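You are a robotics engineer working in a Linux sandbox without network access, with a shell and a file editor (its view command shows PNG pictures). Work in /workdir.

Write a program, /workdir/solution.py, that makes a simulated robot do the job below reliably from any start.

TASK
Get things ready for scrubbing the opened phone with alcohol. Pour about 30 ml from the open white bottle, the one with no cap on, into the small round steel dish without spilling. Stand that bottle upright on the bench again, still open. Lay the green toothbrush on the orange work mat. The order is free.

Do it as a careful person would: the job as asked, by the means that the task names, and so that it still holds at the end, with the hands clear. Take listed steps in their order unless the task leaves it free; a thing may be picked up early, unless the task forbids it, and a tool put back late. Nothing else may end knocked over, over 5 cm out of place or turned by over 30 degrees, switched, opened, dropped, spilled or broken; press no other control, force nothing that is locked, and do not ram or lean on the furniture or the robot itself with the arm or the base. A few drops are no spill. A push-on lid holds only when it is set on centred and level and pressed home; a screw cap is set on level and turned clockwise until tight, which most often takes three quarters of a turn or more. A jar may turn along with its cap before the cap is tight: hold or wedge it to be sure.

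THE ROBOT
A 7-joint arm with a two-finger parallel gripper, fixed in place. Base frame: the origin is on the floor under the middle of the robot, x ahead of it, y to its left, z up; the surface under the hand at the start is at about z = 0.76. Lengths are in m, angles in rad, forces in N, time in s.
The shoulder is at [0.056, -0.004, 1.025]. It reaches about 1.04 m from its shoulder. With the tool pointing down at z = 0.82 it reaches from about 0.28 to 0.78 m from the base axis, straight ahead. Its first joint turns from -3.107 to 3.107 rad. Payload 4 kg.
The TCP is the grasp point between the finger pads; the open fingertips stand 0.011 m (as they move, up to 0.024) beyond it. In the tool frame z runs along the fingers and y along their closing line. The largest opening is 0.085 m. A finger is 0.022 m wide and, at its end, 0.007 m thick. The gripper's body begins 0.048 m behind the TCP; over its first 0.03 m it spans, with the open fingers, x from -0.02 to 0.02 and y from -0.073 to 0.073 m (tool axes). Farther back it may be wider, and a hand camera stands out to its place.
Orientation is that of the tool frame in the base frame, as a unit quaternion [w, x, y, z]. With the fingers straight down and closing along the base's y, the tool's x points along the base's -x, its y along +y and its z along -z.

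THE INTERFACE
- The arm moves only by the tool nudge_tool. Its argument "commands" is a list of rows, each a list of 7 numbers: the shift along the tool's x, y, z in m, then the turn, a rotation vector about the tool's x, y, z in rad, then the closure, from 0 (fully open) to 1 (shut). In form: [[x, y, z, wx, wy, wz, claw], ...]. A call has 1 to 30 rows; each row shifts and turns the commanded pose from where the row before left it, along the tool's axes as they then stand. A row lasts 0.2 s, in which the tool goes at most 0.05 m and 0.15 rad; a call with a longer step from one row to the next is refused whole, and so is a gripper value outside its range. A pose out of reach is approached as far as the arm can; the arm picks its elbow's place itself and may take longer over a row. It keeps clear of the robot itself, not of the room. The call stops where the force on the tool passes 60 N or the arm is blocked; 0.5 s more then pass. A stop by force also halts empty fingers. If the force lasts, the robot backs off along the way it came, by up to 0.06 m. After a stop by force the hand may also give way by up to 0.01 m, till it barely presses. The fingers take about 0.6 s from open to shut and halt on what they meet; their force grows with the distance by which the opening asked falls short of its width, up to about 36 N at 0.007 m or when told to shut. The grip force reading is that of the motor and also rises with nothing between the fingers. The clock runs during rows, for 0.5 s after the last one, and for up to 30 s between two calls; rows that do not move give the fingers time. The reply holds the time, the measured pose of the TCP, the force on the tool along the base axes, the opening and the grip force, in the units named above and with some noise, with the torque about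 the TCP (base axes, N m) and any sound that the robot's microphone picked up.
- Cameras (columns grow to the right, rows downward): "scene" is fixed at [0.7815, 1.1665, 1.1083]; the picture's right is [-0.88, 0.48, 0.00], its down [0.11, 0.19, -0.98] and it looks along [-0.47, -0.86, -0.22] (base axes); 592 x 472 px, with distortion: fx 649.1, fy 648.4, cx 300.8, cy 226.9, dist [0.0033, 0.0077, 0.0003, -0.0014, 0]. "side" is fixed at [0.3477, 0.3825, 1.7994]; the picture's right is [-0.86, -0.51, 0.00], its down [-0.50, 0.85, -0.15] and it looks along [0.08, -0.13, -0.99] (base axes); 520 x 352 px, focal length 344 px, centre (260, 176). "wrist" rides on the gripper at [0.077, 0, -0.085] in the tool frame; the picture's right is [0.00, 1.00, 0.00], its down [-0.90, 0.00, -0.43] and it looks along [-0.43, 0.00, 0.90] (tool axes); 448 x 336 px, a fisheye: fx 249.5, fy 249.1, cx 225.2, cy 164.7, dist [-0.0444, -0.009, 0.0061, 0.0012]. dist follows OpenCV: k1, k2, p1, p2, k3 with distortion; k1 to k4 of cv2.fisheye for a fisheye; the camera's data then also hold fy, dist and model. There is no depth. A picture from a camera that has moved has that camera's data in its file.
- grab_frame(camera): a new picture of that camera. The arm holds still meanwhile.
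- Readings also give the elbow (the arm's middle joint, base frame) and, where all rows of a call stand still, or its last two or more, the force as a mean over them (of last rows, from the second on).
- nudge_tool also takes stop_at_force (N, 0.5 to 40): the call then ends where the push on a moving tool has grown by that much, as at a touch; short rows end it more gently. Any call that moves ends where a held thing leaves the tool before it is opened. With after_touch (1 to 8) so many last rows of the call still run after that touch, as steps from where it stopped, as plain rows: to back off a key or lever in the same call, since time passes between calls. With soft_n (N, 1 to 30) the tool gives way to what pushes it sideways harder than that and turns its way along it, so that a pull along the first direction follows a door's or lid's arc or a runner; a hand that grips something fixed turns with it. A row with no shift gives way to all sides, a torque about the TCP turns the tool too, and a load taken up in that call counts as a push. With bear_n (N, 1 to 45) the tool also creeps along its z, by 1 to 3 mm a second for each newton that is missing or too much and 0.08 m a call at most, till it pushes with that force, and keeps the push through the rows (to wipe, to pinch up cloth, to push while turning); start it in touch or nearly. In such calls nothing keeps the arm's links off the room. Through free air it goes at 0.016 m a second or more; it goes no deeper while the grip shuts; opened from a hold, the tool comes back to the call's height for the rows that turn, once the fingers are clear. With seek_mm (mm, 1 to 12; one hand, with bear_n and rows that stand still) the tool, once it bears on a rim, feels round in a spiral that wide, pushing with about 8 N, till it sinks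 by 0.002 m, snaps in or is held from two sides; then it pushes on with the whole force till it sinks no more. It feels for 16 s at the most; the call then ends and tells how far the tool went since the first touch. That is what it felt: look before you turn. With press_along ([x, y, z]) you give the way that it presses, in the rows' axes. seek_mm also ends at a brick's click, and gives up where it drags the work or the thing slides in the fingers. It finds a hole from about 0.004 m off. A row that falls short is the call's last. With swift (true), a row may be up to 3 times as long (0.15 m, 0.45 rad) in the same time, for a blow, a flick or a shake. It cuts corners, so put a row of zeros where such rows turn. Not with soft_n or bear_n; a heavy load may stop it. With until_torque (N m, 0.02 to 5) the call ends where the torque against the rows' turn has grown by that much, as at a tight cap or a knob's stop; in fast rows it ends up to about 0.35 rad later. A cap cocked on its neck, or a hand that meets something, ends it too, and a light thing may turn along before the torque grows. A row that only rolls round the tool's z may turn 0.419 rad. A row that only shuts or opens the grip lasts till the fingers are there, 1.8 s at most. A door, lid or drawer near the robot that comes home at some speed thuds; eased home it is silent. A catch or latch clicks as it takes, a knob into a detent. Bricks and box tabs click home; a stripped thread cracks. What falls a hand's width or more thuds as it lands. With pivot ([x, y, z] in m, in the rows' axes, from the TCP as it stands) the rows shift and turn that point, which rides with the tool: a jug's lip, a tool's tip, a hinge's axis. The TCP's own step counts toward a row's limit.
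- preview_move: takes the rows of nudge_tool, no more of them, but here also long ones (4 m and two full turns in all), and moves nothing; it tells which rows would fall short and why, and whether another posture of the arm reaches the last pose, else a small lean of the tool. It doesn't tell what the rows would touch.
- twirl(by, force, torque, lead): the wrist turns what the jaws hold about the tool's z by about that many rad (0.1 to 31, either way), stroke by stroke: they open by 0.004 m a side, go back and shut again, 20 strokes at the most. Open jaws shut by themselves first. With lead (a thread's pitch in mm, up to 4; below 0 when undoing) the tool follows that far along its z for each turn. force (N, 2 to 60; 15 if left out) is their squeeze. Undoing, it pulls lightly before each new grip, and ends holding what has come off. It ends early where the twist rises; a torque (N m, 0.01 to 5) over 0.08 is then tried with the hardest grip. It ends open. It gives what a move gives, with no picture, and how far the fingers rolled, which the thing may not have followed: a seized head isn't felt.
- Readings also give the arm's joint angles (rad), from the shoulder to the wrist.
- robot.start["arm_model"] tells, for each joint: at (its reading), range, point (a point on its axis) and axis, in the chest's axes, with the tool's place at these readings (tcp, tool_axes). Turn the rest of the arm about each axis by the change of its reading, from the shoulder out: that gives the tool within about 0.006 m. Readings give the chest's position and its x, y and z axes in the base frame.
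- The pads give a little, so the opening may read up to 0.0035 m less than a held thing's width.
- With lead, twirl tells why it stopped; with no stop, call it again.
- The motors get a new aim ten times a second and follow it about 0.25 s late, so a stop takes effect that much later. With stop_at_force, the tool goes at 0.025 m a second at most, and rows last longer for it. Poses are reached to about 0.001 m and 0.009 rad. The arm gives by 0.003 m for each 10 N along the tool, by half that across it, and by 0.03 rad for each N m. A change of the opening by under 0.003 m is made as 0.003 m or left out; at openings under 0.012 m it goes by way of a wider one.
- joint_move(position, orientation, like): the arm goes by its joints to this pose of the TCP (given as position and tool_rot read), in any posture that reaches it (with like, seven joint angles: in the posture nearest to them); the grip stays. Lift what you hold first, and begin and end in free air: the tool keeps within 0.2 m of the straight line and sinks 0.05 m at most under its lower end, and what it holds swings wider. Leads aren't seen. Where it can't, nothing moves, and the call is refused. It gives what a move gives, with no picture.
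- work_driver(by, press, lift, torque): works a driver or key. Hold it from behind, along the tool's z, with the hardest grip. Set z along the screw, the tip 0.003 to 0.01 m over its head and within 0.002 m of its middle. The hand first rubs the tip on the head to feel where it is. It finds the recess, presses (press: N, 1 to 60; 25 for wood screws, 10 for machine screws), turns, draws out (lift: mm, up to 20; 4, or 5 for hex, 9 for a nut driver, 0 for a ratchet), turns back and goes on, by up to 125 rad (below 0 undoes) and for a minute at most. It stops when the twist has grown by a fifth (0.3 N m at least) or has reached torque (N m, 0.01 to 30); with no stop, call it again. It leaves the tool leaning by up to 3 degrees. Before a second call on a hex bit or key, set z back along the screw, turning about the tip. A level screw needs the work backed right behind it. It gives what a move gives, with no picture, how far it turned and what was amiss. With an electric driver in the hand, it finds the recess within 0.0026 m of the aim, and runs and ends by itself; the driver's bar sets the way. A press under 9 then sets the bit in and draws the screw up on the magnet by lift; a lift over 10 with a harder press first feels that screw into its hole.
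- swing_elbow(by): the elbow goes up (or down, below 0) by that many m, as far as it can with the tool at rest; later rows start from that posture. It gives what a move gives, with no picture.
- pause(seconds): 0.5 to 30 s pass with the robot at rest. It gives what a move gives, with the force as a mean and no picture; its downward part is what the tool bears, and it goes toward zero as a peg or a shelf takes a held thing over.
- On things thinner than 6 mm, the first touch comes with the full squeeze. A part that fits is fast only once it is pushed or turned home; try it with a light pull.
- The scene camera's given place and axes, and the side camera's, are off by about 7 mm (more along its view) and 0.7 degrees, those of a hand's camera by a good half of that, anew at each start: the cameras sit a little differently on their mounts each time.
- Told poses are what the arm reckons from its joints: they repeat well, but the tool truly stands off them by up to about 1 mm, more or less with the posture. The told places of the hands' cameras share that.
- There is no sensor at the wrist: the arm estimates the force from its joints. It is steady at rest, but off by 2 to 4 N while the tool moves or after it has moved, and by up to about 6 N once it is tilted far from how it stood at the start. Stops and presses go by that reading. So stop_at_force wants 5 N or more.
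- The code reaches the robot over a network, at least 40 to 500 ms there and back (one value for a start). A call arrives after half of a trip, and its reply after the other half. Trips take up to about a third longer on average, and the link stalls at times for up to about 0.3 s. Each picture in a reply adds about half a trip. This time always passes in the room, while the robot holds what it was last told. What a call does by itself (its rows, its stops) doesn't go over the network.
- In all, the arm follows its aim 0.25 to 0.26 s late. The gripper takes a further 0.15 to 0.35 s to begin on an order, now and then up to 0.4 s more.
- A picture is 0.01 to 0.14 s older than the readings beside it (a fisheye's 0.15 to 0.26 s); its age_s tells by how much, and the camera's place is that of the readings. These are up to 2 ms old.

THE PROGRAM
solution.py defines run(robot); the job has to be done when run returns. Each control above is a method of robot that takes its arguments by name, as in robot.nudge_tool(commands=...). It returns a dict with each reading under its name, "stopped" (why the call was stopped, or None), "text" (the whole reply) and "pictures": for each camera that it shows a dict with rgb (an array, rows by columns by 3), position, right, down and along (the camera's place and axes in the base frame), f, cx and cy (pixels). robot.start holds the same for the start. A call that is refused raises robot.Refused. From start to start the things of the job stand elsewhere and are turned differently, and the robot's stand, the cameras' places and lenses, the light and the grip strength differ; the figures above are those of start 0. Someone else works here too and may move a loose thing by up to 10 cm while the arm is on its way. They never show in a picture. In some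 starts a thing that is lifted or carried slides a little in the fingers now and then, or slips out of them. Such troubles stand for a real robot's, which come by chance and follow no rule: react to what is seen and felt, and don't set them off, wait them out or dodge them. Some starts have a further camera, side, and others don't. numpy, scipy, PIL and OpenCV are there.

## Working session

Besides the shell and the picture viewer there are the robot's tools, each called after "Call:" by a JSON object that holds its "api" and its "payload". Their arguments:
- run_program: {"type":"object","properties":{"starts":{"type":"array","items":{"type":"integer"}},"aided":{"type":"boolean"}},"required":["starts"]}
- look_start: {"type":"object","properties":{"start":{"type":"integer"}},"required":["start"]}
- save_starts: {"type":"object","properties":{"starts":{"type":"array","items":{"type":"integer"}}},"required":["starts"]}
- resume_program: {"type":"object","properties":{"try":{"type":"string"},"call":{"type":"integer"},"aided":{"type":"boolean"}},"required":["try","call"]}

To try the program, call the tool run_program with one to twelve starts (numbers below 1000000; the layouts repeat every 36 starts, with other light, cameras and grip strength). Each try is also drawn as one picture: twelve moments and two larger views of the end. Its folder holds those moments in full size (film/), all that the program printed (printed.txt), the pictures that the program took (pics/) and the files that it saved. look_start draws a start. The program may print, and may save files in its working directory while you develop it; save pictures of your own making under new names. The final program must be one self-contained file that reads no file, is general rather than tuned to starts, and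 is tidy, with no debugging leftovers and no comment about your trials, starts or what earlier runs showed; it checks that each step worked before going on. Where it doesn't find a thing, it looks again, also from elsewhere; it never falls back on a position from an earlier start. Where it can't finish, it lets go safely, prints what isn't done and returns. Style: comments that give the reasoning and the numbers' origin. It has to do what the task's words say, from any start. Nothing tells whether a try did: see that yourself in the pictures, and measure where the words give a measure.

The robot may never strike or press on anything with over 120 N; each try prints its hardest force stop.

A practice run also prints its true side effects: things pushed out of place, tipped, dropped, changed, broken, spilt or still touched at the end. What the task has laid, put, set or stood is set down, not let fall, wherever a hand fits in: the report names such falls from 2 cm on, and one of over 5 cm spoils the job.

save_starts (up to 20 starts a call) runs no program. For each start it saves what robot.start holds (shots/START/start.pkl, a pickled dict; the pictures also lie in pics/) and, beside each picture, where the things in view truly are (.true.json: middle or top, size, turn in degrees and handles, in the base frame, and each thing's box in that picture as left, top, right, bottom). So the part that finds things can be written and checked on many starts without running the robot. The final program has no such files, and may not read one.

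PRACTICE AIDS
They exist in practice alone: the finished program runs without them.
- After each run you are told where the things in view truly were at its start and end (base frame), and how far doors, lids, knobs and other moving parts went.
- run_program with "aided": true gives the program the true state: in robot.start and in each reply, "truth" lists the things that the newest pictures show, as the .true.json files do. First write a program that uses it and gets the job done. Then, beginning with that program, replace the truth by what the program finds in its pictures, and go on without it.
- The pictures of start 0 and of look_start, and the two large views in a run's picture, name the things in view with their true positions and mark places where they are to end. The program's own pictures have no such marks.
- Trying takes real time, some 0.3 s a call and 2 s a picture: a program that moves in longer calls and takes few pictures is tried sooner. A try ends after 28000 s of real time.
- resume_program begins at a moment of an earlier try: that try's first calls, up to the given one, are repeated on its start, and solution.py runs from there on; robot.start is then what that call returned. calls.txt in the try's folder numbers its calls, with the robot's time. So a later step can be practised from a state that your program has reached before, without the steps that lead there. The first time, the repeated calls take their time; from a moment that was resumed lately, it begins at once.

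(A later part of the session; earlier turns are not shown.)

```bash
cd /workdir && cat src/10_camera.py src/20_things.py
```

```text
# ---------------------------------------------------------------- cameras

class View:
    """A picture with its camera. `mount` is the camera's error on its mount:
    a shift (m) and a turn (rad), both along the camera's own axes."""

    def __init__(self, pic, mount=None):
        self.pic = pic
        self.rgb = np.asarray(pic["rgb"])
        mount = np.zeros(6) if mount is None else mount
        axes = Rot.from_matrix(np.array([pic["right"], pic["down"], pic["along"]], float).T).as_matrix()
        self.at = np.asarray(pic["position"], float) + axes @ mount[:3]
        self.axes = axes @ turn(mount[3:])
        self.focal = np.array([pic["f"], pic.get("fy", pic["f"])])
        self.centre = np.array([pic["cx"], pic["cy"]])
        self.fisheye = pic.get("model") == "fisheye"
        self.dist = np.asarray(pic.get("dist", np.zeros(5)), float)

    def _bend(self, angle):
        k, a2 = self.dist, angle * angle
        return 1 + a2 * (k[0] + a2 * (k[1] + a2 * (k[2] + a2 * k[3])))

    def project(self, points):
        """Pixels of points. Those beyond the picture's corners (1.15 rad off the fisheye's axis, 1 rad off the
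        others') are put far outside it, since the lens's polynomial would fold them back in."""
        x, y, z = np.moveaxis((points - self.at) @ self.axes, -1, 0)
        r = np.hypot(x, y) + 1e-9
        angle = np.arctan2(r, z)
        if self.fisheye:
            scale = np.where(angle < 1.15, angle * self._bend(angle), 50.0) / r
        else:
            # The fixed cameras' tangential terms are worth under a pixel and are left out.
            t2 = np.tan(np.minimum(angle, 1.0)) ** 2
            scale = np.where(angle < 1.0, np.sqrt(t2) * (1 + t2 * (self.dist[0] + t2 * self.dist[1])), 50.0) / r
        return np.stack([x * scale, y * scale], -1) * self.focal + self.centre

    def rays(self, pixels):
        """Unit directions in the base frame of the hand camera's pixels."""
        xy = (pixels - self.centre) / self.focal
        bent = np.linalg.norm(xy, axis=-1) + 1e-9
        angle = bent
        for _ in range(6):
            angle = bent / self._bend(angle)
        return np.concatenate([xy * (np.sin(angle) / bent)[..., None], np.cos(angle)[..., None]], -1) @ self.axes.T

    def on_plane(self, pixels, z):
        rays = self.rays(pixels)
        return self.at + rays * ((z - self.at[2]) / rays[..., 2])[..., None]

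    def shows(self, pixels, fingers=0.55):
        """Whether pixels lie in the picture and, for the hand camera, clear of the dark corners and of the
        open gripper, which begins at that share of the picture's height but for the gap between its fingers."""
        h, w = self.rgb.shape[:2]
        x, y = pixels[..., 0], pixels[..., 1]
        inside = (x > 1) & (y > 1) & (x < w - 2) & (y < h - 2)
        if self.fisheye:
            inside &= (y < fingers * h) | ((np.abs(x - w / 2) < 0.12 * w) & (y < 0.85 * h))
            inside &= np.linalg.norm(pixels - self.centre, axis=-1) < 250
        return inside

    def sample(self, points, image=None):
        """The picture's values at points, and where they are valid."""
        pixels = self.project(points)
        return pick(self.rgb if image is None else image, pixels), self.shows(pixels)


def pick(image, pixels):
    """Bilinear values of an image at any array of pixels."""
    listed = pixels.reshape(-1, 2).astype(np.float32)
    # remap wants a table with fewer than 32767 rows and columns.
    table = np.concatenate([listed, np.zeros((-len(listed) % 1024, 2), np.float32)]).reshape(-1, 1024, 2)
    values = cv2.remap(image, table, None, cv2.INTER_LINEAR, borderMode=cv2.BORDER_REPLICATE)
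    return values.reshape(-1, *image.shape[2:])[:len(listed)].reshape(*pixels.shape[:-1], *image.shape[2:])


class Grid:
    """A level raster over the bench: columns along `right`, rows across it."""

    def __init__(self, centre, size, step, right=(1.0, 0.0, 0.0)):
        self.step = step
        self.right = np.asarray(right, float)
        self.ahead = np.cross(UP, self.right)
        self.corner = flat(centre) - size[0] / 2 * self.right - size[1] / 2 * self.ahead
        self.shape = (int(size[1] / step), int(size[0] / step))

    def place(self, col, row, z=BENCH_Z):
        col, row = np.asarray(col, float)[..., None], np.asarray(row, float)[..., None]
        return self.corner + self.step * (col * self.right + row * self.ahead) + np.asarray(z)[..., None] * UP

    def cell(self, points):
        offset = (points - self.corner) / self.step
        return np.stack([offset @ self.right, offset @ self.ahead], -1)

    def points(self, z=BENCH_Z):
        rows, cols = np.indices(self.shape)
        return self.place(cols, rows, z)


def shared_marks(first, second, grid, reach):
    """Pixels in each of two views of the same marks on the bench. Both views are laid flat on the grid, and patches
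    of 25 cells (31 mm, a few stains of the wood) round the first one's corners are sought within `reach` cells."""
    half = 12
    wide = half + reach
    images, both = [], np.zeros(grid.shape, np.uint8)
    both[wide:-wide, wide:-wide] = 1
    for view in (first, second):
        image, valid = view.sample(grid.points(), view.rgb.astype(np.float32).mean(2))
        images.append(np.log(cv2.GaussianBlur(image, (0, 0), 0.9) + 12))
        both &= cv2.erode(valid.astype(np.uint8), np.ones((2 * half + 7,) * 2), borderValue=0)
    corners = cv2.goodFeaturesToTrack(images[0], 120, 0.002, 12, mask=both, blockSize=9)
    found = []
    for x, y in [] if corners is None else corners[:, 0].astype(int):
        match = cv2.matchTemplate(images[1][y - wide:y + wide + 1, x - wide:x + wide + 1],
                                  images[0][y - half:y + half + 1, x - half:x + half + 1], cv2.TM_CCOEFF_NORMED)
        _, best, _, (mx, my) = cv2.minMaxLoc(match)
        if best > 0.75 and 0 < mx < 2 * reach and 0 < my < 2 * reach:
            found.append([x, y, x - reach + mx + vertex(match[my, mx - 1:mx + 2]),
                          y - reach + my + vertex(match[my - 1:my + 2, mx])])
    cells = np.reshape(found, (-1, 4)).T
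    return first.project(grid.place(*cells[:2])), second.project(grid.place(*cells[2:]))


def calibrate(pics, grid):
    """The hand camera's mount error: the one that makes the bench's marks fall on the same
    spots from all views. Returns it with the marks' median disagreement."""
    def gaps(mount, pairs):
        views = [View(pic, mount) for pic in pics]
        # Many of the marks lie on the mat and on thin parts, so they are taken to be at the mat's height.
        return np.concatenate([(views[i].on_plane(a, MAT_Z) - views[j].on_plane(b, MAT_Z))[:, :2].ravel()
                               for i, j, a, b in pairs])

    mount = np.zeros(6)
    # The first round searches 20 cells (25 mm, three times the mount's usual error), the second refines.
    for reach in (20, 5):
        pairs = [(i, j, *shared_marks(View(pics[i], mount), View(pics[j], mount), grid, reach))
                 for i, j in itertools.combinations(range(len(pics)), 2)]
        if sum(len(pair[2]) for pair in pairs) < 50:
            return mount, np.inf
        # Marks on things that stand proud of the bench are outliers, hence the robust loss.
        for scale in (0.002, 0.0005):
            mount = least_squares(gaps, mount, loss="cauchy", f_scale=scale, x_scale=0.005, args=(pairs,)).x
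    return mount, np.median(np.abs(gaps(mount, pairs)))
# ---------------------------------------------------------------- flat things

def tints(rgb):
    """log(red/green), log(green/blue) and log(green). The first two don't depend on the light's strength,
    and are freed of the camera's colour cast by making the bench's light wood read (0.21, 0.32)."""
    logs = np.log(cv2.GaussianBlur(rgb.astype(np.float32), (0, 0), 0.7) + 8)
    red, yellow, light = logs[..., 0] - logs[..., 1], logs[..., 1] - logs[..., 2], logs[..., 1]
    wood = (np.abs(red - 0.21) < 0.15) & (np.abs(yellow - 0.33) < 0.15)
    if wood.mean() > 0.03:
        wood &= light > np.median(light[wood])
        red, yellow = red - np.median(red[wood]) + 0.21, yellow - np.median(yellow[wood]) + 0.32
    return red, yellow, light


def orangeness(rgb):
    """1 on the mat, -1 on wood, 0 on all else. The mat reads (0.47, 0.29) in the two tints."""
    red, yellow, light = tints(rgb)
    # Dark brown furniture has the mat's tints, but under half of its brightness.
    warm = (red > 0.05) & (red < 0.95) & (yellow > 0.12) & (light > np.median(light) - 0.7)
    return np.clip((red - 0.5 * yellow - 0.18) / 0.04, -1, 1) * warm


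def is_green(rgb):
    """The brush's handle: far less red than green, and no more blue than green, unlike cloths and picks."""
    red, yellow, _ = tints(rgb)
    return (red < -0.3) & (yellow > -0.02)


def evidence(views, grid, z, weigh):
    """Mean over the views of a per-pixel weight, laid onto the plane z; 0 where no view sees it."""
    total, count = np.zeros(grid.shape, np.float32), np.zeros(grid.shape, np.float32)
    points = grid.points(z)
    for view in views:
        values, valid = view.sample(points, weigh(view.rgb).astype(np.float32))
        total += values * valid
        count += valid
    return total / np.maximum(count, 1)


def best_box(weights, grid, size, border, angles):
    """The box of that size whose mean weight most exceeds that of a border round it:
    (the excess, its centre, the direction of its first side)."""
    side = int(np.hypot(*grid.shape))
    inner, outer = (tuple(int(round((s + more) / grid.step)) | 1 for s in size) for more in (0, 2 * border))
    part = np.prod(inner) / np.prod(outer)
    best = (-np.inf,)
    for angle in angles:
        c, s = np.cos(angle), np.sin(angle)
        back = np.array([[c, -s], [s, c]])
        back = np.c_[back, np.array(grid.shape[::-1]) / 2 - back @ [side / 2, side / 2]]
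        turned = cv2.warpAffine(weights, back, (side, side), flags=cv2.INTER_LINEAR | cv2.WARP_INVERSE_MAP)
        _, excess, _, spot = cv2.minMaxLoc((cv2.blur(turned, inner) - cv2.blur(turned, outer)) / (1 - part))
        if excess > best[0]:
            best = excess, grid.place(*(back @ [*spot, 1])), c * grid.right + s * grid.ahead
    return best


class Mat:
    """The work mat's frame: `right` runs along its long side and `ahead` along its short one, both as seen from
    the robot. The mat as first found also serves as the bench's frame."""

    def __init__(self, centre, along):
        self.centre = flat(centre)
        self.right = along * np.sign(np.cross(UP, along) @ self.centre)
        self.ahead = np.cross(UP, self.right)
        self.heading = np.arctan2(self.ahead[1], self.ahead[0])

    def place(self, right, ahead, z):
        return self.centre + right * self.right + ahead * self.ahead + z * UP

    def local(self, points):
        return (points - self.centre) @ np.array([self.right, self.ahead, UP]).T

    def bears(self, points):
        return bool(np.all(np.abs(self.local(points)[..., :2]) < np.array(MAT_SIZE) / 2))


def find_mat(views):
    """The box of the mat's size that has orange inside and wood round it, or None."""
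    grid = Grid(np.zeros(3), (1.9, 1.9), 0.01)
    orange = evidence(views, grid, BENCH_Z, orangeness)
    _, centre, _ = best_box(orange, grid, MAT_SIZE, 0.04, np.radians(range(0, 180, 10)))
    grid = Grid(centre, (0.46, 0.46), 0.003)
    # A long side of the mat faces whoever works at it. That settles which is which where part of it is hidden.
    angles = np.arctan2(centre[1], centre[0]) + np.radians(range(45, 135))
    contrast, centre, along = best_box(evidence(views, grid, BENCH_Z, orangeness), grid, MAT_SIZE, 0.018, angles)
    # A bare mat would score 2; the phone, its boards and things in the line of sight take up to half of that.
    return Mat(centre, along) if contrast > 0.6 else None


def find_brush(views, grid):
    """Middle and direction of the toothbrush, or None: the only green thing of its length."""
    green = evidence(views, grid, BENCH_Z + BRUSH_OUTLINE, is_green)
    contrast, centre, along = best_box(green, grid, (BRUSH_LENGTH - 0.02, 0.008), 0.012, np.radians(range(0, 180, 3)))
    # The whole brush scores 0.75; the syringe's plunger, a quarter as long, can't get near half of that.
    if contrast < 0.4:
        return None
    offsets = flat(grid.points()[green > 0.3] - centre)
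    offsets = offsets[np.abs(offsets @ np.cross(UP, along)) < 0.012]
    offsets = offsets[np.abs(offsets @ along) < BRUSH_LENGTH / 2 + 0.025]
    along = np.linalg.svd(offsets - offsets.mean(0), full_matrices=False)[2][0]
    across = np.cross(UP, along)
    ends = np.percentile(offsets @ along, [0.5, 99.5])
    return flat(centre) + ends.mean() * along + np.mean(offsets @ across) * across, along


def free_strip(views, mat):
    """Middle and direction of the strip of the mat that is farthest from its edges and from the parts on it."""
    grid = Grid(mat.centre, MAT_SIZE, 0.002, mat.right)
    # The brush itself is no obstacle, should part of it lie on the mat already.
    own = ndimage.binary_dilation(evidence(views, grid, MAT_Z, is_green) > 0.2, iterations=4)
    free = ndimage.median_filter((evidence(views, grid, MAT_Z, orangeness) > 0.4) | own, 3)
    room = (ndimage.distance_transform_edt(np.pad(free, 1))[1:-1, 1:-1] * grid.step).astype(np.float32)
    # 0.025 m is all the room that the opened fingers take.
    room = np.minimum(np.pad(room, 1), 0.025)
    # Only over the mat's right half has the upright hand room beside the microscope.
    middles = grid.points(0.0)[:, grid.shape[1] // 2 + 10:].reshape(-1, 3)
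    best = (-np.inf,)
    for angle in np.radians(range(0, 180, 5)):
        along = np.cos(angle) * mat.right + np.sin(angle) * mat.ahead
        lines = middles[:, None] + np.outer(np.linspace(-0.5, 0.5, 25), BRUSH_LENGTH * along)
        gaps = pick(room, 1 + grid.cell(lines))
        scores = gaps.min(1) + gaps.mean(1)
        if scores.max() > best[0]:
            best = scores.max(), middles[scores.argmax()], along
    return best[1:]


def lies_on_mat(views, mat, middle, along):
    """Whether the brush is within the mat's outline, but for the 5 mm to which both are seen, and has
    orange beside it all along, as it wouldn't on the phone or if the mat had been moved."""
    line = middle + np.outer(np.linspace(-1, 1, 15), (BRUSH_LENGTH / 2 - 0.005) * along)
    beside = line + MAT_Z * UP + np.multiply.outer([-0.012, 0.012], np.cross(UP, along))[:, None]
    samples = [view.sample(beside, orangeness(view.rgb).astype(np.float32)) for view in views]
    return mat.bears(line) and np.any([(values > 0.4) & valid for values, valid in samples], (0, 1)).mean() > 0.8
```

```bash
cd /workdir && cat src/22_round.py src/24_stereo.py src/55_brush.py
```

```text
# ---------------------------------------------------------------- the bottle and the dish

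def ring_mean(weights, grid, inner, outer, sector=None):
    """At each cell, the mean weight between two radii round it, all round or in one twelfth of the circle."""
    reach = int(outer / grid.step) + 1
    y, x = np.mgrid[-reach:reach + 1, -reach:reach + 1] * grid.step
    kernel = (np.hypot(x, y) >= inner) & (np.hypot(x, y) <= outer)
    if sector is not None:
        kernel &= np.floor(np.arctan2(y, x) * 6 / np.pi) % 12 == sector
    return cv2.filter2D(weights, -1, kernel / kernel.sum(), borderType=cv2.BORDER_CONSTANT)


def peak(scores, grid, z):
    _, best, _, spot = cv2.minMaxLoc(scores)
    return grid.place(*spot, z), best


def greyness(rgb):
    """1 where a pixel has no colour, falling to 0 on the way to the wood's (0.53 in the sum of the tints)
    and as fast toward any other colour."""
    red, yellow, _ = tints(rgb)
    return np.clip((0.42 - np.maximum(np.abs(red + yellow), 2 * np.abs(red - yellow))) / 0.14, 0, 1)


def paleness(rgb):
    """Log of a pixel's weakest channel over the usual one in the picture's upper half, which is wood:
    about 0.6 for white things, 0 to 0.7 for the dish's floor, under -0.5 for black things."""
    weakest = np.log(cv2.GaussianBlur(rgb.min(2).astype(np.float32), (0, 0), 0.7) + 8)
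    return weakest - np.median(weakest[:len(weakest) // 2])


def whiteness(rgb):
    return np.clip(paleness(rgb) / 0.4, 0, 1)


def find_dish(views, grid):
    """Centre of the dish's rim, or None: a grey disc of its size that ends all round, is not black
    like a phone or the jar's lid, nor white at its edge like the tray and the bottles."""
    z, edge = BENCH_Z + DISH_HEIGHT, DISH_RADIUS + 0.001
    grey = evidence(views, grid, z, greyness)
    lit = evidence(views, grid, z, lambda rgb: np.clip(paleness(rgb) / 0.3 + 1.3, 0, 1))
    white = evidence(views, grid, z, lambda rgb: np.clip(paleness(rgb) / 0.3 - 1, 0, 1))
    steps = np.sort([ring_mean(grey, grid, edge - 0.006, edge, k) - ring_mean(grey, grid, edge, edge + 0.006, k)
                     for k in range(12)], 0)
    # The two poorest sectors are forgiven, for a neighbour or a finger in the way, and the best four ignored.
    scores = steps[2:8].mean(0) * ring_mean(grey * lit, grid, 0, 0.02)
    scores *= 1 - ring_mean(white, grid, edge - 0.008, edge)
    rough, score = peak(scores, grid, z)
    DEBUG('dish', score)
    near = np.linalg.norm(grid.points(z) - rough, axis=-1) < 0.008
    # The dish scores about 0.6; the bar is half of that.
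    return peak(steps.mean(0) * near, grid, z)[0] if score > 0.3 else None


def find_bottle(views, grid):
    """Centre of the open bottle's mouth, or None: an upright white body with a dark, colourless hole
    on top. The capped bottle is blue there."""
    top = BENCH_Z + BOTTLE_HEIGHT
    body = np.min([ring_mean(evidence(views, grid, BENCH_Z + h, whiteness), grid, 0.012, 0.022)
                   for h in (0.04, 0.06, SHOULDER_HEIGHT)], 0)
    white = evidence(views, grid, top, whiteness)
    hole = evidence(views, grid, top, lambda rgb: (1 - whiteness(rgb)) * (tints(rgb)[0] > -0.3))
    scores = body * ring_mean(hole, grid, 0, 0.009) * ring_mean(white, grid, 0.011, NECK_RADIUS + 0.001)
    centre, score = peak(scores, grid, top)
    DEBUG('bottle', score)
    # Each factor is about 0.9 on the open bottle; the bar is at 0.75 each.
    return centre if score > 0.42 else None


def spokes(axis, count):
    """Unit vectors round an axis."""
    first = unit(np.cross(axis, np.eye(3)[np.argmin(np.abs(axis))]))
    angles = np.arange(count)[:, None] * 2 * np.pi / count
    return np.cos(angles) * first + np.sin(angles) * np.cross(axis, first)


def fit_dish(view, guess):
    """Centre of the dish's rim in the view from the tilted hand, if it is within 12 mm of the guess; else None.
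    Grey inside and wood outside all round would score 1; the bar is at 0.4."""
    grid = Grid(guess, (0.025, 0.025), 0.001)
    centres, out, grey = grid.points(guess[2])[:, :, None], spokes(UP, 48), greyness(view.rgb)
    inside, outside = (view.project(centres + (DISH_RADIUS + more) * out) for more in (-0.0015, 0.0025))
    # With the fingers shut on the bottle, the picture is free down to 68 % of its height at both sides.
    seen = view.shows(inside, 0.68) & view.shows(outside, 0.68)
    steps = ((pick(grey, inside) - pick(grey, outside)) * seen).sum(-1) / np.maximum(seen.sum(-1), len(out) / 2)
    centre, score = peak(cv2.GaussianBlur(steps, (0, 0), 1), grid, guess[2])
    DEBUG('dishfit', score, centre - guess)
    return centre if score > 0.4 else None


def fit_mouth(view, guess, axis, across, along, hinge=(0.0, 0.0, 0.0)):
    """Centre of the bottle's rim in a close view, sought within `across` of the guess's axis and `along` up and
    down it, and the angle by which the bottle has turned about `hinge`; None if no rim is there.
    The rim's known size gives its distance, and its flattening in the picture the angle."""
    grey = cv2.GaussianBlur(view.rgb.astype(np.float32).mean(2), (0, 0), 0.7)
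    light = np.log(grey + 8)
    out = spokes(axis, 32)
    middle = NECK_RADIUS - WALL / 2

    def score(centres, blur):
        soft = cv2.GaussianBlur(light, (0, 0), blur)
        inside, rim, outside = (view.sample(centres[:, None] + r * out, soft)[0]
                                for r in (middle - 0.002, middle, middle + 0.002))
        # The rim is brighter than the inside all round; behind it there may be something as white.
        return (np.tanh((rim - inside) / 0.15) + 0.5 * np.tanh((rim - outside) / 0.15)).mean(1)

    # The search runs along the line of sight in long steps, since distance only changes the rim's size.
    sight = (guess - view.at) / ((guess - view.at) @ axis)
    best = guess
    for span, rise, step, blur in ((across, along, 0.001, 1.2), (0.0012, 0.004, 0.0003, 0.5)):
        side = np.arange(-span, span + 1e-6, step)
        a, b, c = (m.reshape(-1, 1) for m in np.meshgrid(side, side, np.arange(-rise, rise + 1e-6, 4 * step)))
        centres = best + a * out[0] + b * out[8] + c * (axis if step == 0.001 else sight)
        centres = centres[(view.at - centres) @ axis > 0.012]
        scores = score(centres, blur)
        best = centres[scores.argmax()]
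    DEBUG('rim', scores.max())
    # A perfect rim scores 1.5.
    if scores.max() < 0.6:
        return None

    # The rim's inner and outer edges then give the centre to a fraction of a pixel, and the angle to 0.3 degrees.
    fit, offsets = np.append(best, 0), np.linspace(-0.0007, 0.0007, 29)
    for _ in range(4):
        out = spokes(turn(np.multiply(hinge, fit[3])) @ axis, 72)
        pixels, radii, weights = [], [], []
        for radius, sign in ((NECK_RADIUS - WALL, 1), (NECK_RADIUS, -1)):
            profiles = view.sample(fit[:3] + (radius + offsets)[:, None] * out[:, None], grey)[0]
            slopes = sign * ndimage.gaussian_filter1d(profiles, 2, axis=1, order=1, mode="nearest")
            peaks = slopes.argmax(1)
            pixels.append(view.project(fit[:3] + (radius + offsets[peaks])[:, None] * out))
            radii.append(np.full(len(out), radius))
            weights.append(np.clip(slopes.max(1) / np.median(grey) / 0.005, 0, 1))
        rays, radii, weights = view.rays(np.concatenate(pixels)), np.concatenate(radii), np.concatenate(weights)

        def misses(trial):
            centre, normal = trial[:3], turn(np.multiply(hinge, trial[3])) @ axis
            hits = view.at + rays * (((centre - view.at) @ normal) / (rays @ normal))[:, None]
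            return weights * (np.linalg.norm(hits - centre, axis=1) - radii)

        fit = least_squares(misses, fit, loss="cauchy", f_scale=0.00015, x_scale=[0.001] * 3 + [0.02]).x
    return fit[:3], fit[3]


def liquid_level(view, mouth):
    """Height of the liquid over the standing bottle's foot, or None. Seen through the neck, the far inner
    wall is dark above the liquid's edge and about half as bright again below it."""
    heights = np.arange(0.004, SHOULDER_HEIGHT, 0.00025)
    away = unit(flat(mouth - view.at))
    angles = np.linspace(-0.7, 0.7, 71)[:, None]
    arc = (BOTTLE_RADIUS - WALL) * (np.cos(angles) * away + np.sin(angles) * np.cross(UP, away))
    points = mouth + arc + (heights - BOTTLE_HEIGHT)[:, None, None] * UP
    seen = np.ones(points.shape[:2], bool)
    for z in (mouth[2], mouth[2] - NECK_LENGTH):
        crossing = view.at + (points - view.at) * ((z - view.at[2]) / (points[..., 2:] - view.at[2]))
        # A margin of 1.2 mm keeps the white neck's blur out.
        seen &= np.linalg.norm((crossing - mouth)[..., :2], axis=-1) < NECK_RADIUS - WALL - 0.0012
    wall = np.where(seen, view.sample(points, view.rgb.astype(np.float32).mean(2))[0], np.nan)
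    # The fall in brightness over 3 mm of height; the median over the arc ignores drops on the wall.
    falls = wall[:-12] - wall[12:]
    rows = np.isfinite(falls).sum(1) >= 15
    if not rows.any():
        return None
    fall = np.zeros(len(falls))
    fall[rows] = np.nanmedian(falls[rows], axis=1) / np.nanmedian(wall)
    fall = ndimage.gaussian_filter1d(fall, 3)
    DEBUG('fall', fall.max())
    # The edge, blurred, takes off 0.16 of the brightness or more; the bar is half of that.
    return heights[fall.argmax() + 6] if fall.max() > 0.08 else None


def millilitres(level):
    """What the bottle's straight part holds up to that level."""
    return 1e6 * np.pi * (BOTTLE_RADIUS - WALL) ** 2 * (level - WALL)
# ---------------------------------------------------------------- what stands in the way

def raised_points(view, others):
    """Points of whatever stands on the bench, by stereo: for each pixel the height at which the
    other views agree best with it, kept where they agree well and clearly better than on the bench."""
    def window(image):
        return cv2.blur(image, (7, 7))

    def light(v):
        return np.log(cv2.GaussianBlur(v.rgb.astype(np.float32).mean(2), (0, 0), 0.8) + 8)

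    pixels = np.stack(np.indices(view.rgb.shape[:2])[::-1], -1).astype(float)
    rays = view.rays(pixels)
    rays /= -np.minimum(rays[..., 2:], -0.2)
    own = light(view)
    mean = window(own)
    # The floor under the variances, (1 % of the brightness) squared, keeps blank patches from matching.
    spread = window(own * own) - mean * mean + 1e-4
    heights = BENCH_Z + np.arange(0, 0.17, 0.005)
    match = np.zeros((len(heights), *own.shape), np.float32)
    for other in others:
        image = light(other)
        for layer, z in zip(match, heights):
            seen, valid = other.sample(view.at + rays * (view.at[2] - z), image)
            seen_mean = window(seen)
            layer += valid * (window(own * seen) - mean * seen_mean) / len(others) \
                / np.sqrt(spread * (window(seen * seen) - seen_mean * seen_mean + 1e-4))
    best = match.argmax(0)
    good = view.shows(pixels) & (match.max(0) > 0.85) & (match.max(0) > match[:2].max(0) + 0.1)
    good &= (best > 1) & (best < len(heights) - 1)
    # A true surface gives patches of like heights; chance matches are specks.
    good &= np.abs(best - cv2.medianBlur((best * good).astype(np.uint8), 5)) <= 1
    return (view.at + rays * (view.at[2] - heights[best])[..., None])[good]


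def tops_of(points):
    """The stereo's points as the tops of obstacles."""
    # Surfaces give 30 to 50 points within 7 mm of each other. Over 0.135 m there is only the microscope's lamp.
    dense = cKDTree(points).query_ball_point(points, 0.007, return_length=True) >= 20
    points = points[dense & (points[:, 2] < BENCH_Z + 0.135)]
    # Thin parts on top, like the flux bottle's needle (0.135 m on a body seen to 0.093 m), are missed.
    return np.c_[points[:, :2], BENCH_Z + 1.45 * (points[:, 2] - BENCH_Z)]
# ---------------------------------------------------------------- poses with the brush

# Shut fingertips stand 0.024 m beyond the TCP; they are to stay 2 mm over the surface.
TIP_REACH = 0.026
# From this far over the grasp the hand camera sees the whole brush.
HOVER = 0.16
# Over the tin (0.013 m) and the phone's parts, and no higher, should it slip.
BRUSH_LIFT = 0.018
# 0.01 m to spare on each side of the handle.
BRUSH_OPENING = 0.032


def brush_poses(mat, brush, strip, grip):
    """The poses that take the brush and that lay it on the strip, with the fingers straight down. `grip` is
    the end over which the camera stands (1 or -1), and how far from the middle toward it the handle is taken."""
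    end, offset = grip
    first = end * brush[1]
    # The brush is turned the shorter way, and let go 1 mm over the mat.
    places = ((brush[0], first, MAT_Z if mat.bears(brush[0] + offset * first) else BENCH_Z),
              (strip[0], strip[1] * np.copysign(1, strip[1] @ first), MAT_Z + 0.001))
    return [(middle + offset * along + (z + TIP_REACH) * UP, hand_axes(np.arctan2(along[1], along[0]), np.pi / 2))
            for middle, along, z in places]


def plan_brush(chain, room, views, mat, brush, strip):
    """(score, grip, posture to begin in): a grip for which the hand has room, near the brush's middle, where the
    fingertips come down on bare bench or mat."""
    def route(grip):
        take, leave = brush_poses(mat, brush, strip, grip)
        return [raised(take, HOVER), raised(take, HOVER / 2), take, raised(take, BRUSH_LIFT),
                *between(raised(take, BRUSH_LIFT), raised(leave, BRUSH_LIFT), 6),
                leave, raised(leave, HOVER / 2), raised(leave, HOVER)]

    grid = Grid(brush[0], (0.2, 0.2), 0.002)
    bare = np.abs(evidence(views, grid, MAT_Z, orangeness))
    # The fingertips are 0.022 m wide and 0.007 m thick.
    tips = np.array(list(itertools.product((-0.011, 0, 0.011), (-0.024, -0.016, 0.016, 0.024), [0])))

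    def merit(plan):
        place, axes = brush_poses(mat, brush, strip, plan[1])[0]
        return plan[0] + 0.03 * pick(bare, grid.cell(place + tips @ axes.T)).mean() - 0.3 * abs(plan[1][1])

    hand, plans = hand_spheres(BRUSH_OPENING), []
    for offset in (0, -0.02, 0.02, -0.04, 0.04):
        # The brush counts by its middle line, since the stereo draws its neighbours too wide.
        line = [(x * BRUSH_LENGTH - offset, 0, TIP_REACH - BRUSH_OUTLINE, 0) for x in np.linspace(-0.5, 0.5, 11)]
        held = np.r_[hand, line]
        plans += rank(chain, room, [(1, offset), (-1, offset)], route, [hand] * 3 + [held] * 7 + [hand] * 3)
    return max([plan for plan in plans if plan[0] >= LEAST_SCORE] or plans, key=merit)
```

```bash
cd /workdir && cat src/30_arm.py src/40_room.py
```

```text
# ---------------------------------------------------------------- the arm

OPEN = 0.085


def hand_axes(heading, pitch):
    """Tool axes with the fingers pointing `pitch` below level toward `heading`, closing sideways,
    the camera on top. Takes arrays too."""
    heading, pitch = np.broadcast_arrays(heading, pitch)
    level = np.stack([np.cos(heading), np.sin(heading), 0 * heading], -1)
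    c, s = np.cos(pitch)[..., None], np.sin(pitch)[..., None]
    x, z = s * level + c * UP, c * level - s * UP
    return np.stack([x, np.cross(z, x), z], -1)


def stack(poses):
    return np.array([place for place, _ in poses]), np.array([axes for _, axes in poses])


def raised(pose, height):
    return pose[0] + height * UP, pose[1]


def between(start, end, count):
    """`count` poses (place, axes) on the straight way from one pose to another, the last one included."""
    spin = Rot.from_matrix(end[1] @ np.swapaxes(start[1], -1, -2)).as_rotvec()
    return [(start[0] + (end[0] - start[0]) * k, turn(spin * k) @ start[1]) for k in np.arange(1, count + 1) / count]


class Chain:
    """The arm's kinematics from its told model, for many postures (n by 7) at once."""

    def __init__(self, start):
        model = start["arm_model"]
        chest, origin = np.array(start["chest axes"]).T, np.array(start["chest position"])
        self.told = np.array(model["at"])
        self.low, self.high = np.array(model["range"]).T
        self.points = np.array(model["point"]) @ chest.T + origin
        self.axes = unit(np.array(model["axis"]) @ chest.T)
        self.tcp = chest @ model["tcp"] + origin
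        self.tool = Rot.from_matrix(chest @ np.array(model["tool_axes"]).T).as_matrix()
        self.shoulder, elbow, wrist = self.points[1::2]
        self.upper, self.fore, self.hand = map(np.linalg.norm, (elbow - self.shoulder, wrist - elbow, self.tcp - wrist))

    def forward(self, q):
        """The TCP, the tool's axes, and each joint's point and axis."""
        rot, shift = np.tile(np.eye(3), (len(q), 1, 1)), np.zeros((len(q), 3))
        points, axes = [], []
        for point, axis, angle in zip(self.points, self.axes, (q - self.told).T):
            points.append(rot @ point + shift)
            axes.append(rot @ axis)
            rot = rot @ turn(np.outer(angle, axis))
            shift = points[-1] - rot @ point
        return rot @ self.tcp + shift, rot @ self.tool, np.stack(points, 1), np.stack(axes, 1)

    def follow(self, q, place, axes, rounds, swivel=None):
        """Postures that reach the poses with the least joint motion, as nudge_tool's do, and what they
        miss by (m; a radian counts as the 0.3 m from wrist to TCP). `swivel` pins the third joint."""
        for _ in range(rounds + 1):
            tcp, tool, points, spins = self.forward(q)
            miss = np.c_[place - tcp, 0.3 * Rot.from_matrix(axes @ tool.transpose(0, 2, 1)).as_rotvec()]
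            jacobian = np.concatenate([np.cross(spins, tcp[:, None] - points), 0.3 * spins], 2)
            if swivel is not None:
                jacobian[:, 2] = 0
            gram = jacobian.transpose(0, 2, 1) @ jacobian + 1e-4 * np.eye(6)
            step = (jacobian @ np.linalg.solve(gram, miss[..., None]))[..., 0]
            step /= np.maximum(1, np.abs(step).max(1, keepdims=True) / 0.4)
            q = np.clip(q + step, self.low, self.high)
        return q, np.linalg.norm(miss, axis=1)

    def upright(self, place, axes):
        """Postures with the arm in the upright plane through its wrist, elbow up; exact where the fingers lie in
        that plane too, but for their roll. The elbow's bend is 0 for a pose out of reach."""
        upper, fore = self.upper, self.fore
        to_wrist = place - self.hand * axes[..., 2] - self.shoulder
        span = np.linalg.norm(to_wrist, axis=-1)
        bend = np.arccos(np.clip((span ** 2 - upper ** 2 - fore ** 2) / (2 * upper * fore), -1, 1))
        lean = np.arccos(to_wrist[..., 2] / span) - np.arctan2(fore * np.sin(bend), upper + fore * np.cos(bend))
        q = np.zeros((*span.shape, 7))
        q[..., 0], q[..., 1], q[..., 3] = np.arctan2(to_wrist[..., 1], to_wrist[..., 0]), lean, bend
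        q[..., 5] = np.arccos(axes[..., 2, 2]) - lean - bend
        return q

    def posture(self, place, axes, swivel):
        """Elbow-up postures for the poses with the third joint at `swivel` and the wrist not turned over."""
        q = self.upright(place, axes)
        # The elbow is swivelled in steps, so that it stays up.
        for part in (0, 0.25, 0.5, 0.75, 1):
            q[:, 2] = part * np.asarray(swivel)
            q, miss = self.follow(q, place, axes, 8, swivel)
        over = np.abs(q[:, 4]) > np.pi / 2 + 0.3
        q[over, 4:] = (q[over, 4:] * [1, -1, 1] + [2 * np.pi, np.pi, 2 * np.pi]) % (2 * np.pi) - np.pi
        return q, miss


class Arm:
    """The robot's controls in terms of poses (place, axes) in the base frame."""

    def __init__(self, robot):
        self.robot = robot
        self.chain = Chain(robot.start)
        self.reading = robot.start
        self.claw = 0.0
        self.mount = np.zeros(6)

    @property
    def pose(self):
        w, x, y, z = self.reading["tool_rot"]
        return np.array(self.reading["position"]), Rot.from_quat([x, y, z, w]).as_matrix()

    @property
    def joints(self):
        return np.array(self.reading["joint angles"])

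    @property
    def gap(self):
        return self.reading["finger_gap"]

    def call(self, control, **arguments):
        try:
            self.reading = getattr(self.robot, control)(**arguments)
        except self.robot.Refused as refusal:
            raise Trouble(f"{control} was refused: {refusal}") from refusal

    def missed(self, pose):
        """Why the last call didn't get to the pose, or None. The bounds are several times the arm's told accuracy."""
        place, axes = self.pose
        short = np.linalg.norm(place - pose[0]) > 0.008 or Rot.from_matrix(axes.T @ pose[1]).magnitude() > 0.05
        return self.reading["stopped"] or ("it fell short" if short else None)

    def run_rows(self, poses, **options):
        """One row for each pose. Returns why the arm didn't get to the end, or None."""
        for first in range(0, len(poses), 30):
            rows = [[*(axes.T @ (to_place - place)).tolist(), *Rot.from_matrix(axes.T @ to_axes).as_rotvec().tolist(),
                     self.claw]
                    for (place, axes), (to_place, to_axes) in itertools.pairwise([self.pose, *poses[first:first + 30]])]
            self.call("nudge_tool", commands=rows, **options)
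            if why := self.missed(poses[first + len(rows) - 1]):
                return why
        return None

    def way(self, poses, step):
        """Poses from the present one through the given ones, `step` m and 4 * `step` rad apart at most."""
        rows, start = [], self.pose
        for end in poses:
            angle = Rot.from_matrix(start[1].T @ end[1]).magnitude()
            rows += between(start, end, int(max(np.linalg.norm(end[0] - start[0]), angle / 4) / step) + 1)
            start = end
        return rows

    def move(self, *poses, step=0.03, **options):
        """Through the poses on straight lines, and check that the last one was reached."""
        if why := self.run_rows(self.way(poses, step), **options):
            raise Trouble(f"the hand didn't get to {poses[-1][0].round(3)} ({why})")

    def swing(self, pose, posture):
        """By the joints to a pose, in that posture."""
        x, y, z, w = Rot.from_matrix(pose[1]).as_quat().tolist()
        arguments = dict(position=pose[0].tolist(), orientation=[w, x, y, z], like=posture.tolist())
        try:
            self.call("joint_move", **arguments)
        except Trouble:
            # The joints' way may bulge too far. After going straight there, only the posture is left to change.
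            DEBUG('refused')
            self.run_rows(self.way([pose], 0.03))
            self.call("joint_move", **arguments)
        if why := self.missed(pose):
            raise Trouble(f"the arm didn't swing to {pose[0].round(3)} ({why})")

    def grip(self, gap):
        """Open or shut to that gap; 0 is the firmest grip."""
        if self.claw != 1 - gap / OPEN:
            self.claw = 1 - gap / OPEN
            self.call("nudge_tool", commands=[[0, 0, 0, 0, 0, 0, self.claw]])

    def picture(self, camera):
        """A new picture. It may be 0.26 s old, so the arm first comes to rest."""
        self.call("pause", seconds=0.5)
        return self.robot.grab_frame(camera=camera)["pictures"][camera]

    def look(self):
        return View(self.picture("wrist"), self.mount)
# ---------------------------------------------------------------- keeping clear

# The microscope and a wall shelf overhang the mat's left side, and are too dark and smooth for the stereo above.
# These boxes are their measured outlines: ranges of right and ahead in the bench's frame, and of z.
FIXTURES = np.array([
    [(-0.19, -0.088), (-0.125, 0.035), (1.025, 1.115)],   # head
    [(-0.16, -0.11), (-0.02, 0.025), (1.115, 1.155)],     # photo port
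    [(-0.195, -0.085), (-0.19, -0.15), (1.11, 1.17)],     # eyepieces
    [(-0.19, -0.088), (-0.15, -0.11), (1.06, 1.155)],     # their tubes
    [(-0.21, -0.06), (-0.092, -0.055), (1.03, 1.065)],    # zoom knobs
    [(-0.19, -0.092), (-0.055, 0.04), (0.875, 1.03)],     # tube
    [(-0.19, -0.088), (0.04, 0.152), (0.925, 1.035)],     # focus block
    [(-0.13, -0.05), (-0.02, 0.085), (0.922, 0.938)],     # lamp's plate
    [(-0.13, -0.075), (0.085, 0.12), (0.922, 0.938)],     # its bracket
    [(-0.09, -0.047), (0.033, 0.072), (0.888, 0.925)],    # lamp
    [(-0.34, -0.19), (0.108, 0.148), (0.975, 1.015)],     # boom
    [(-0.6, -0.34), (-0.01, 0.148), (BENCH_Z, 1.13)],     # post
    [(-0.6, -0.19), (-0.2, 0.2), (BENCH_Z, 0.94)],        # foot and the lamp's lead
    [(-0.6, -0.213), (-0.182, 0.0), (1.22, 1.24)],        # shelf
    [(-0.6, -0.213), (-0.17, -0.015), (1.19, 1.22)],      # hub under it
    [(-0.6, -0.235), (-0.16, -0.02), (BENCH_Z, 1.19)],    # leads that hang from the hub
])
# Boxes, spheres and stereo each overstate sizes by some millimetres, so a score a little below 0 still passes.
LEAST_SCORE = -0.008
# From this far right in the bench's frame the hand may turn freely: it is 0.2 m from the fixtures.
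FREE_RIGHT = 0.15
# The mast on the robot's own stand.
MAST = np.array([-0.055, 0.172, 0.0])


def hand_spheres(gap):
    """Spheres (x, y, z, radius in the tool frame) that cover the hand at that opening. The fingers follow
    the gripper's told sizes; the rest is sized from the scene camera's pictures."""
    g = gap / 2
    finger = [(g + 0.005, 0.008, 0.013), (g + 0.01, -0.018, 0.016),
              (0.034 + 0.55 * g, -0.048, 0.02), (0.03 + 0.5 * g, -0.072, 0.024)]
    body = [(0, 0, z, 0.046) for z in (-0.095, -0.14, -0.19, -0.24)] + [(-0.05, 0, -0.11, 0.03)]
    camera = [(0.085, 0, -0.098, 0.024)] + [(0.055, y, -0.16, 0.026) for y in (-0.03, 0, 0.03)]
    return np.array([(0, side * y, z, r) for y, z, r in finger for side in (-1, 1)] + body + camera)


class Room:
    """What the arm has to keep clear of: the fixtures, and columns under the given points."""

    def __init__(self, bench, tops):
        self.bench = bench
        heights = np.arange(BENCH_Z + 0.01, BENCH_Z + 0.25, 0.008)
        columns = [np.c_[tops[tops[:, 2] > z, :2], np.full((tops[:, 2] > z).sum(), z)] for z in heights]
        self.things = cKDTree(np.unique(np.round(np.concatenate([tops, *columns]) / 0.004), axis=0) * 0.004)

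    def distance(self, points):
        to_things = self.things.query(points, distance_upper_bound=0.13)[0]
        return np.minimum(fixture_distance(self.bench, points), to_things)


def fixture_distance(bench, points):
    local = bench.local(points)[..., None, :]
    return np.linalg.norm(local - np.clip(local, FIXTURES[..., 0], FIXTURES[..., 1]), axis=-1).min(-1)


def hand_gaps(bench, places, axes, opening):
    """The gap that each of the hand's spheres leaves to the fixtures, with the TCP at those places."""
    return [fixture_distance(bench, places + axes @ sphere[:3]) - sphere[3] for sphere in hand_spheres(opening)]


def way_out(chain, bench, pose, opening, barred):
    """Poses through which the hand, without turning, gets from wherever it starts to the free space right of the
    fixtures: the cheapest way on a lattice of 0.015 m that never leads down from the start or to a barred place."""
    place, axes = pose
    cell = np.array([2, 12, 0])
    cells = np.moveaxis(np.indices((36, 25, 20)), 0, -1)
    places = place + 0.015 * (cells - cell) @ np.array([bench.right, bench.ahead, UP])
    gaps = hand_gaps(bench, places, axes, opening)
    # The arm halts where the hand comes within 0.16 m of its mast or 0.17 m of its own axis.
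    gaps += [np.linalg.norm(flat(places - MAST), axis=-1) - 0.16, np.linalg.norm(flat(places), axis=-1) - 0.17]
    gaps += [np.linalg.norm(places - spot, axis=-1) - 0.03 for spot in barred]
    # The cost grows e-fold for each 0.012 m of closeness, which is about how well the bench's place is known so far.
    cost = 1 + 100 * np.exp(-np.array(gaps) / 0.012).sum(0)
    # Reach ends where the elbow gets straight or, high up, where the wrist can bend down no farther.
    q = chain.upright(places, axes)
    spare = np.minimum(q[..., 3] - 0.3, chain.high[5] - 0.1 - q[..., 5])
    cost += np.where(spare > 0, 30 * np.exp(-np.abs(spare) / 0.1), 1e6)
    to_go = np.where(bench.local(places)[..., 0] > FREE_RIGHT, cost, np.inf)
    for _ in range(60):
        to_go = np.minimum(to_go, ndimage.minimum_filter(to_go, 3) + cost)
    way = []
    while cost[tuple(cell)] < to_go[tuple(cell)] < np.inf:
        near = cells[np.abs(cells - cell).max(-1) == 1]
        cell = near[to_go[tuple(near.T)].argmin()]
        way.append((places[tuple(cell)], axes))
    return way


def clearance(chain, room, q, spheres):
    """For each posture, the least gap (m) left by the arm's links and by spheres that ride with the tool."""
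    tcp, tool, points, _ = chain.forward(q)
    centres = tcp[:, None] + spheres[:, :3] @ tool.transpose(0, 2, 1)
    shoulder, elbow, wrist = (points[:, None, k] for k in (1, 3, 5))
    links = np.concatenate([elbow + (end - elbow) * np.linspace(0, 1, 6)[:, None] for end in (shoulder, wrist)], 1)
    # The links are 0.055 m thick round their axes. As the elbow's way is only foreseen, not commanded,
    # they get 0.01 m more, and what room they have beyond that counts half.
    spare = room.distance(links).min(1) - 0.065
    return np.min([(room.distance(centres) - spheres[:, 3]).min(1), spare, spare / 2], 0)


def rate(chain, room, q, routes, bodies):
    """A score for each route (a list of poses) when followed by nudge_tool from its posture in q; `bodies` gives
    the spheres of hand and load at each pose. The score is the least gap, of which more than 0.03 m earns
    nothing, less a little for joints that come near their limits or travel far."""
    gap, margin, travel = np.full(len(q), 0.03), np.full(len(q), np.inf), np.zeros(len(q))
    for k, body in enumerate(bodies):
        last = q
        q, miss = chain.follow(q, *stack([route[k] for route in routes]), 4)
        step = np.abs(q - last).max(1)
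        # A joint that leaps between neighbouring poses marks a singular posture, where the arm would lag.
        gap = np.where((miss < 0.002) & (step < 0.8), np.minimum(gap, clearance(chain, room, q, body)), -1.0)
        margin = np.minimum(margin, np.minimum(q - chain.low, chain.high - q).min(1))
        travel += step
    return gap - 0.1 * np.maximum(0, 0.35 - margin) - 0.001 * travel


def rank(chain, room, choices, route, bodies):
    """(score, choice, posture to begin in) for each choice, the best first; route(choice) gives its poses."""
    # The elbow on top, or swung to the right, away from the microscope.
    swivels = [0.0, -0.5, -1.0]
    routes = [poses for choice in choices for poses in [route(choice)] * len(swivels)]
    q, _ = chain.posture(*stack([poses[0] for poses in routes]), np.tile(swivels, len(choices)))
    scores = rate(chain, room, q, routes, bodies).reshape(len(choices), -1)
    q = q.reshape(len(choices), -1, 7)
    return [(scores[k].max(), choices[k], q[k, scores[k].argmax()]) for k in np.argsort(-scores.max(1))]
```

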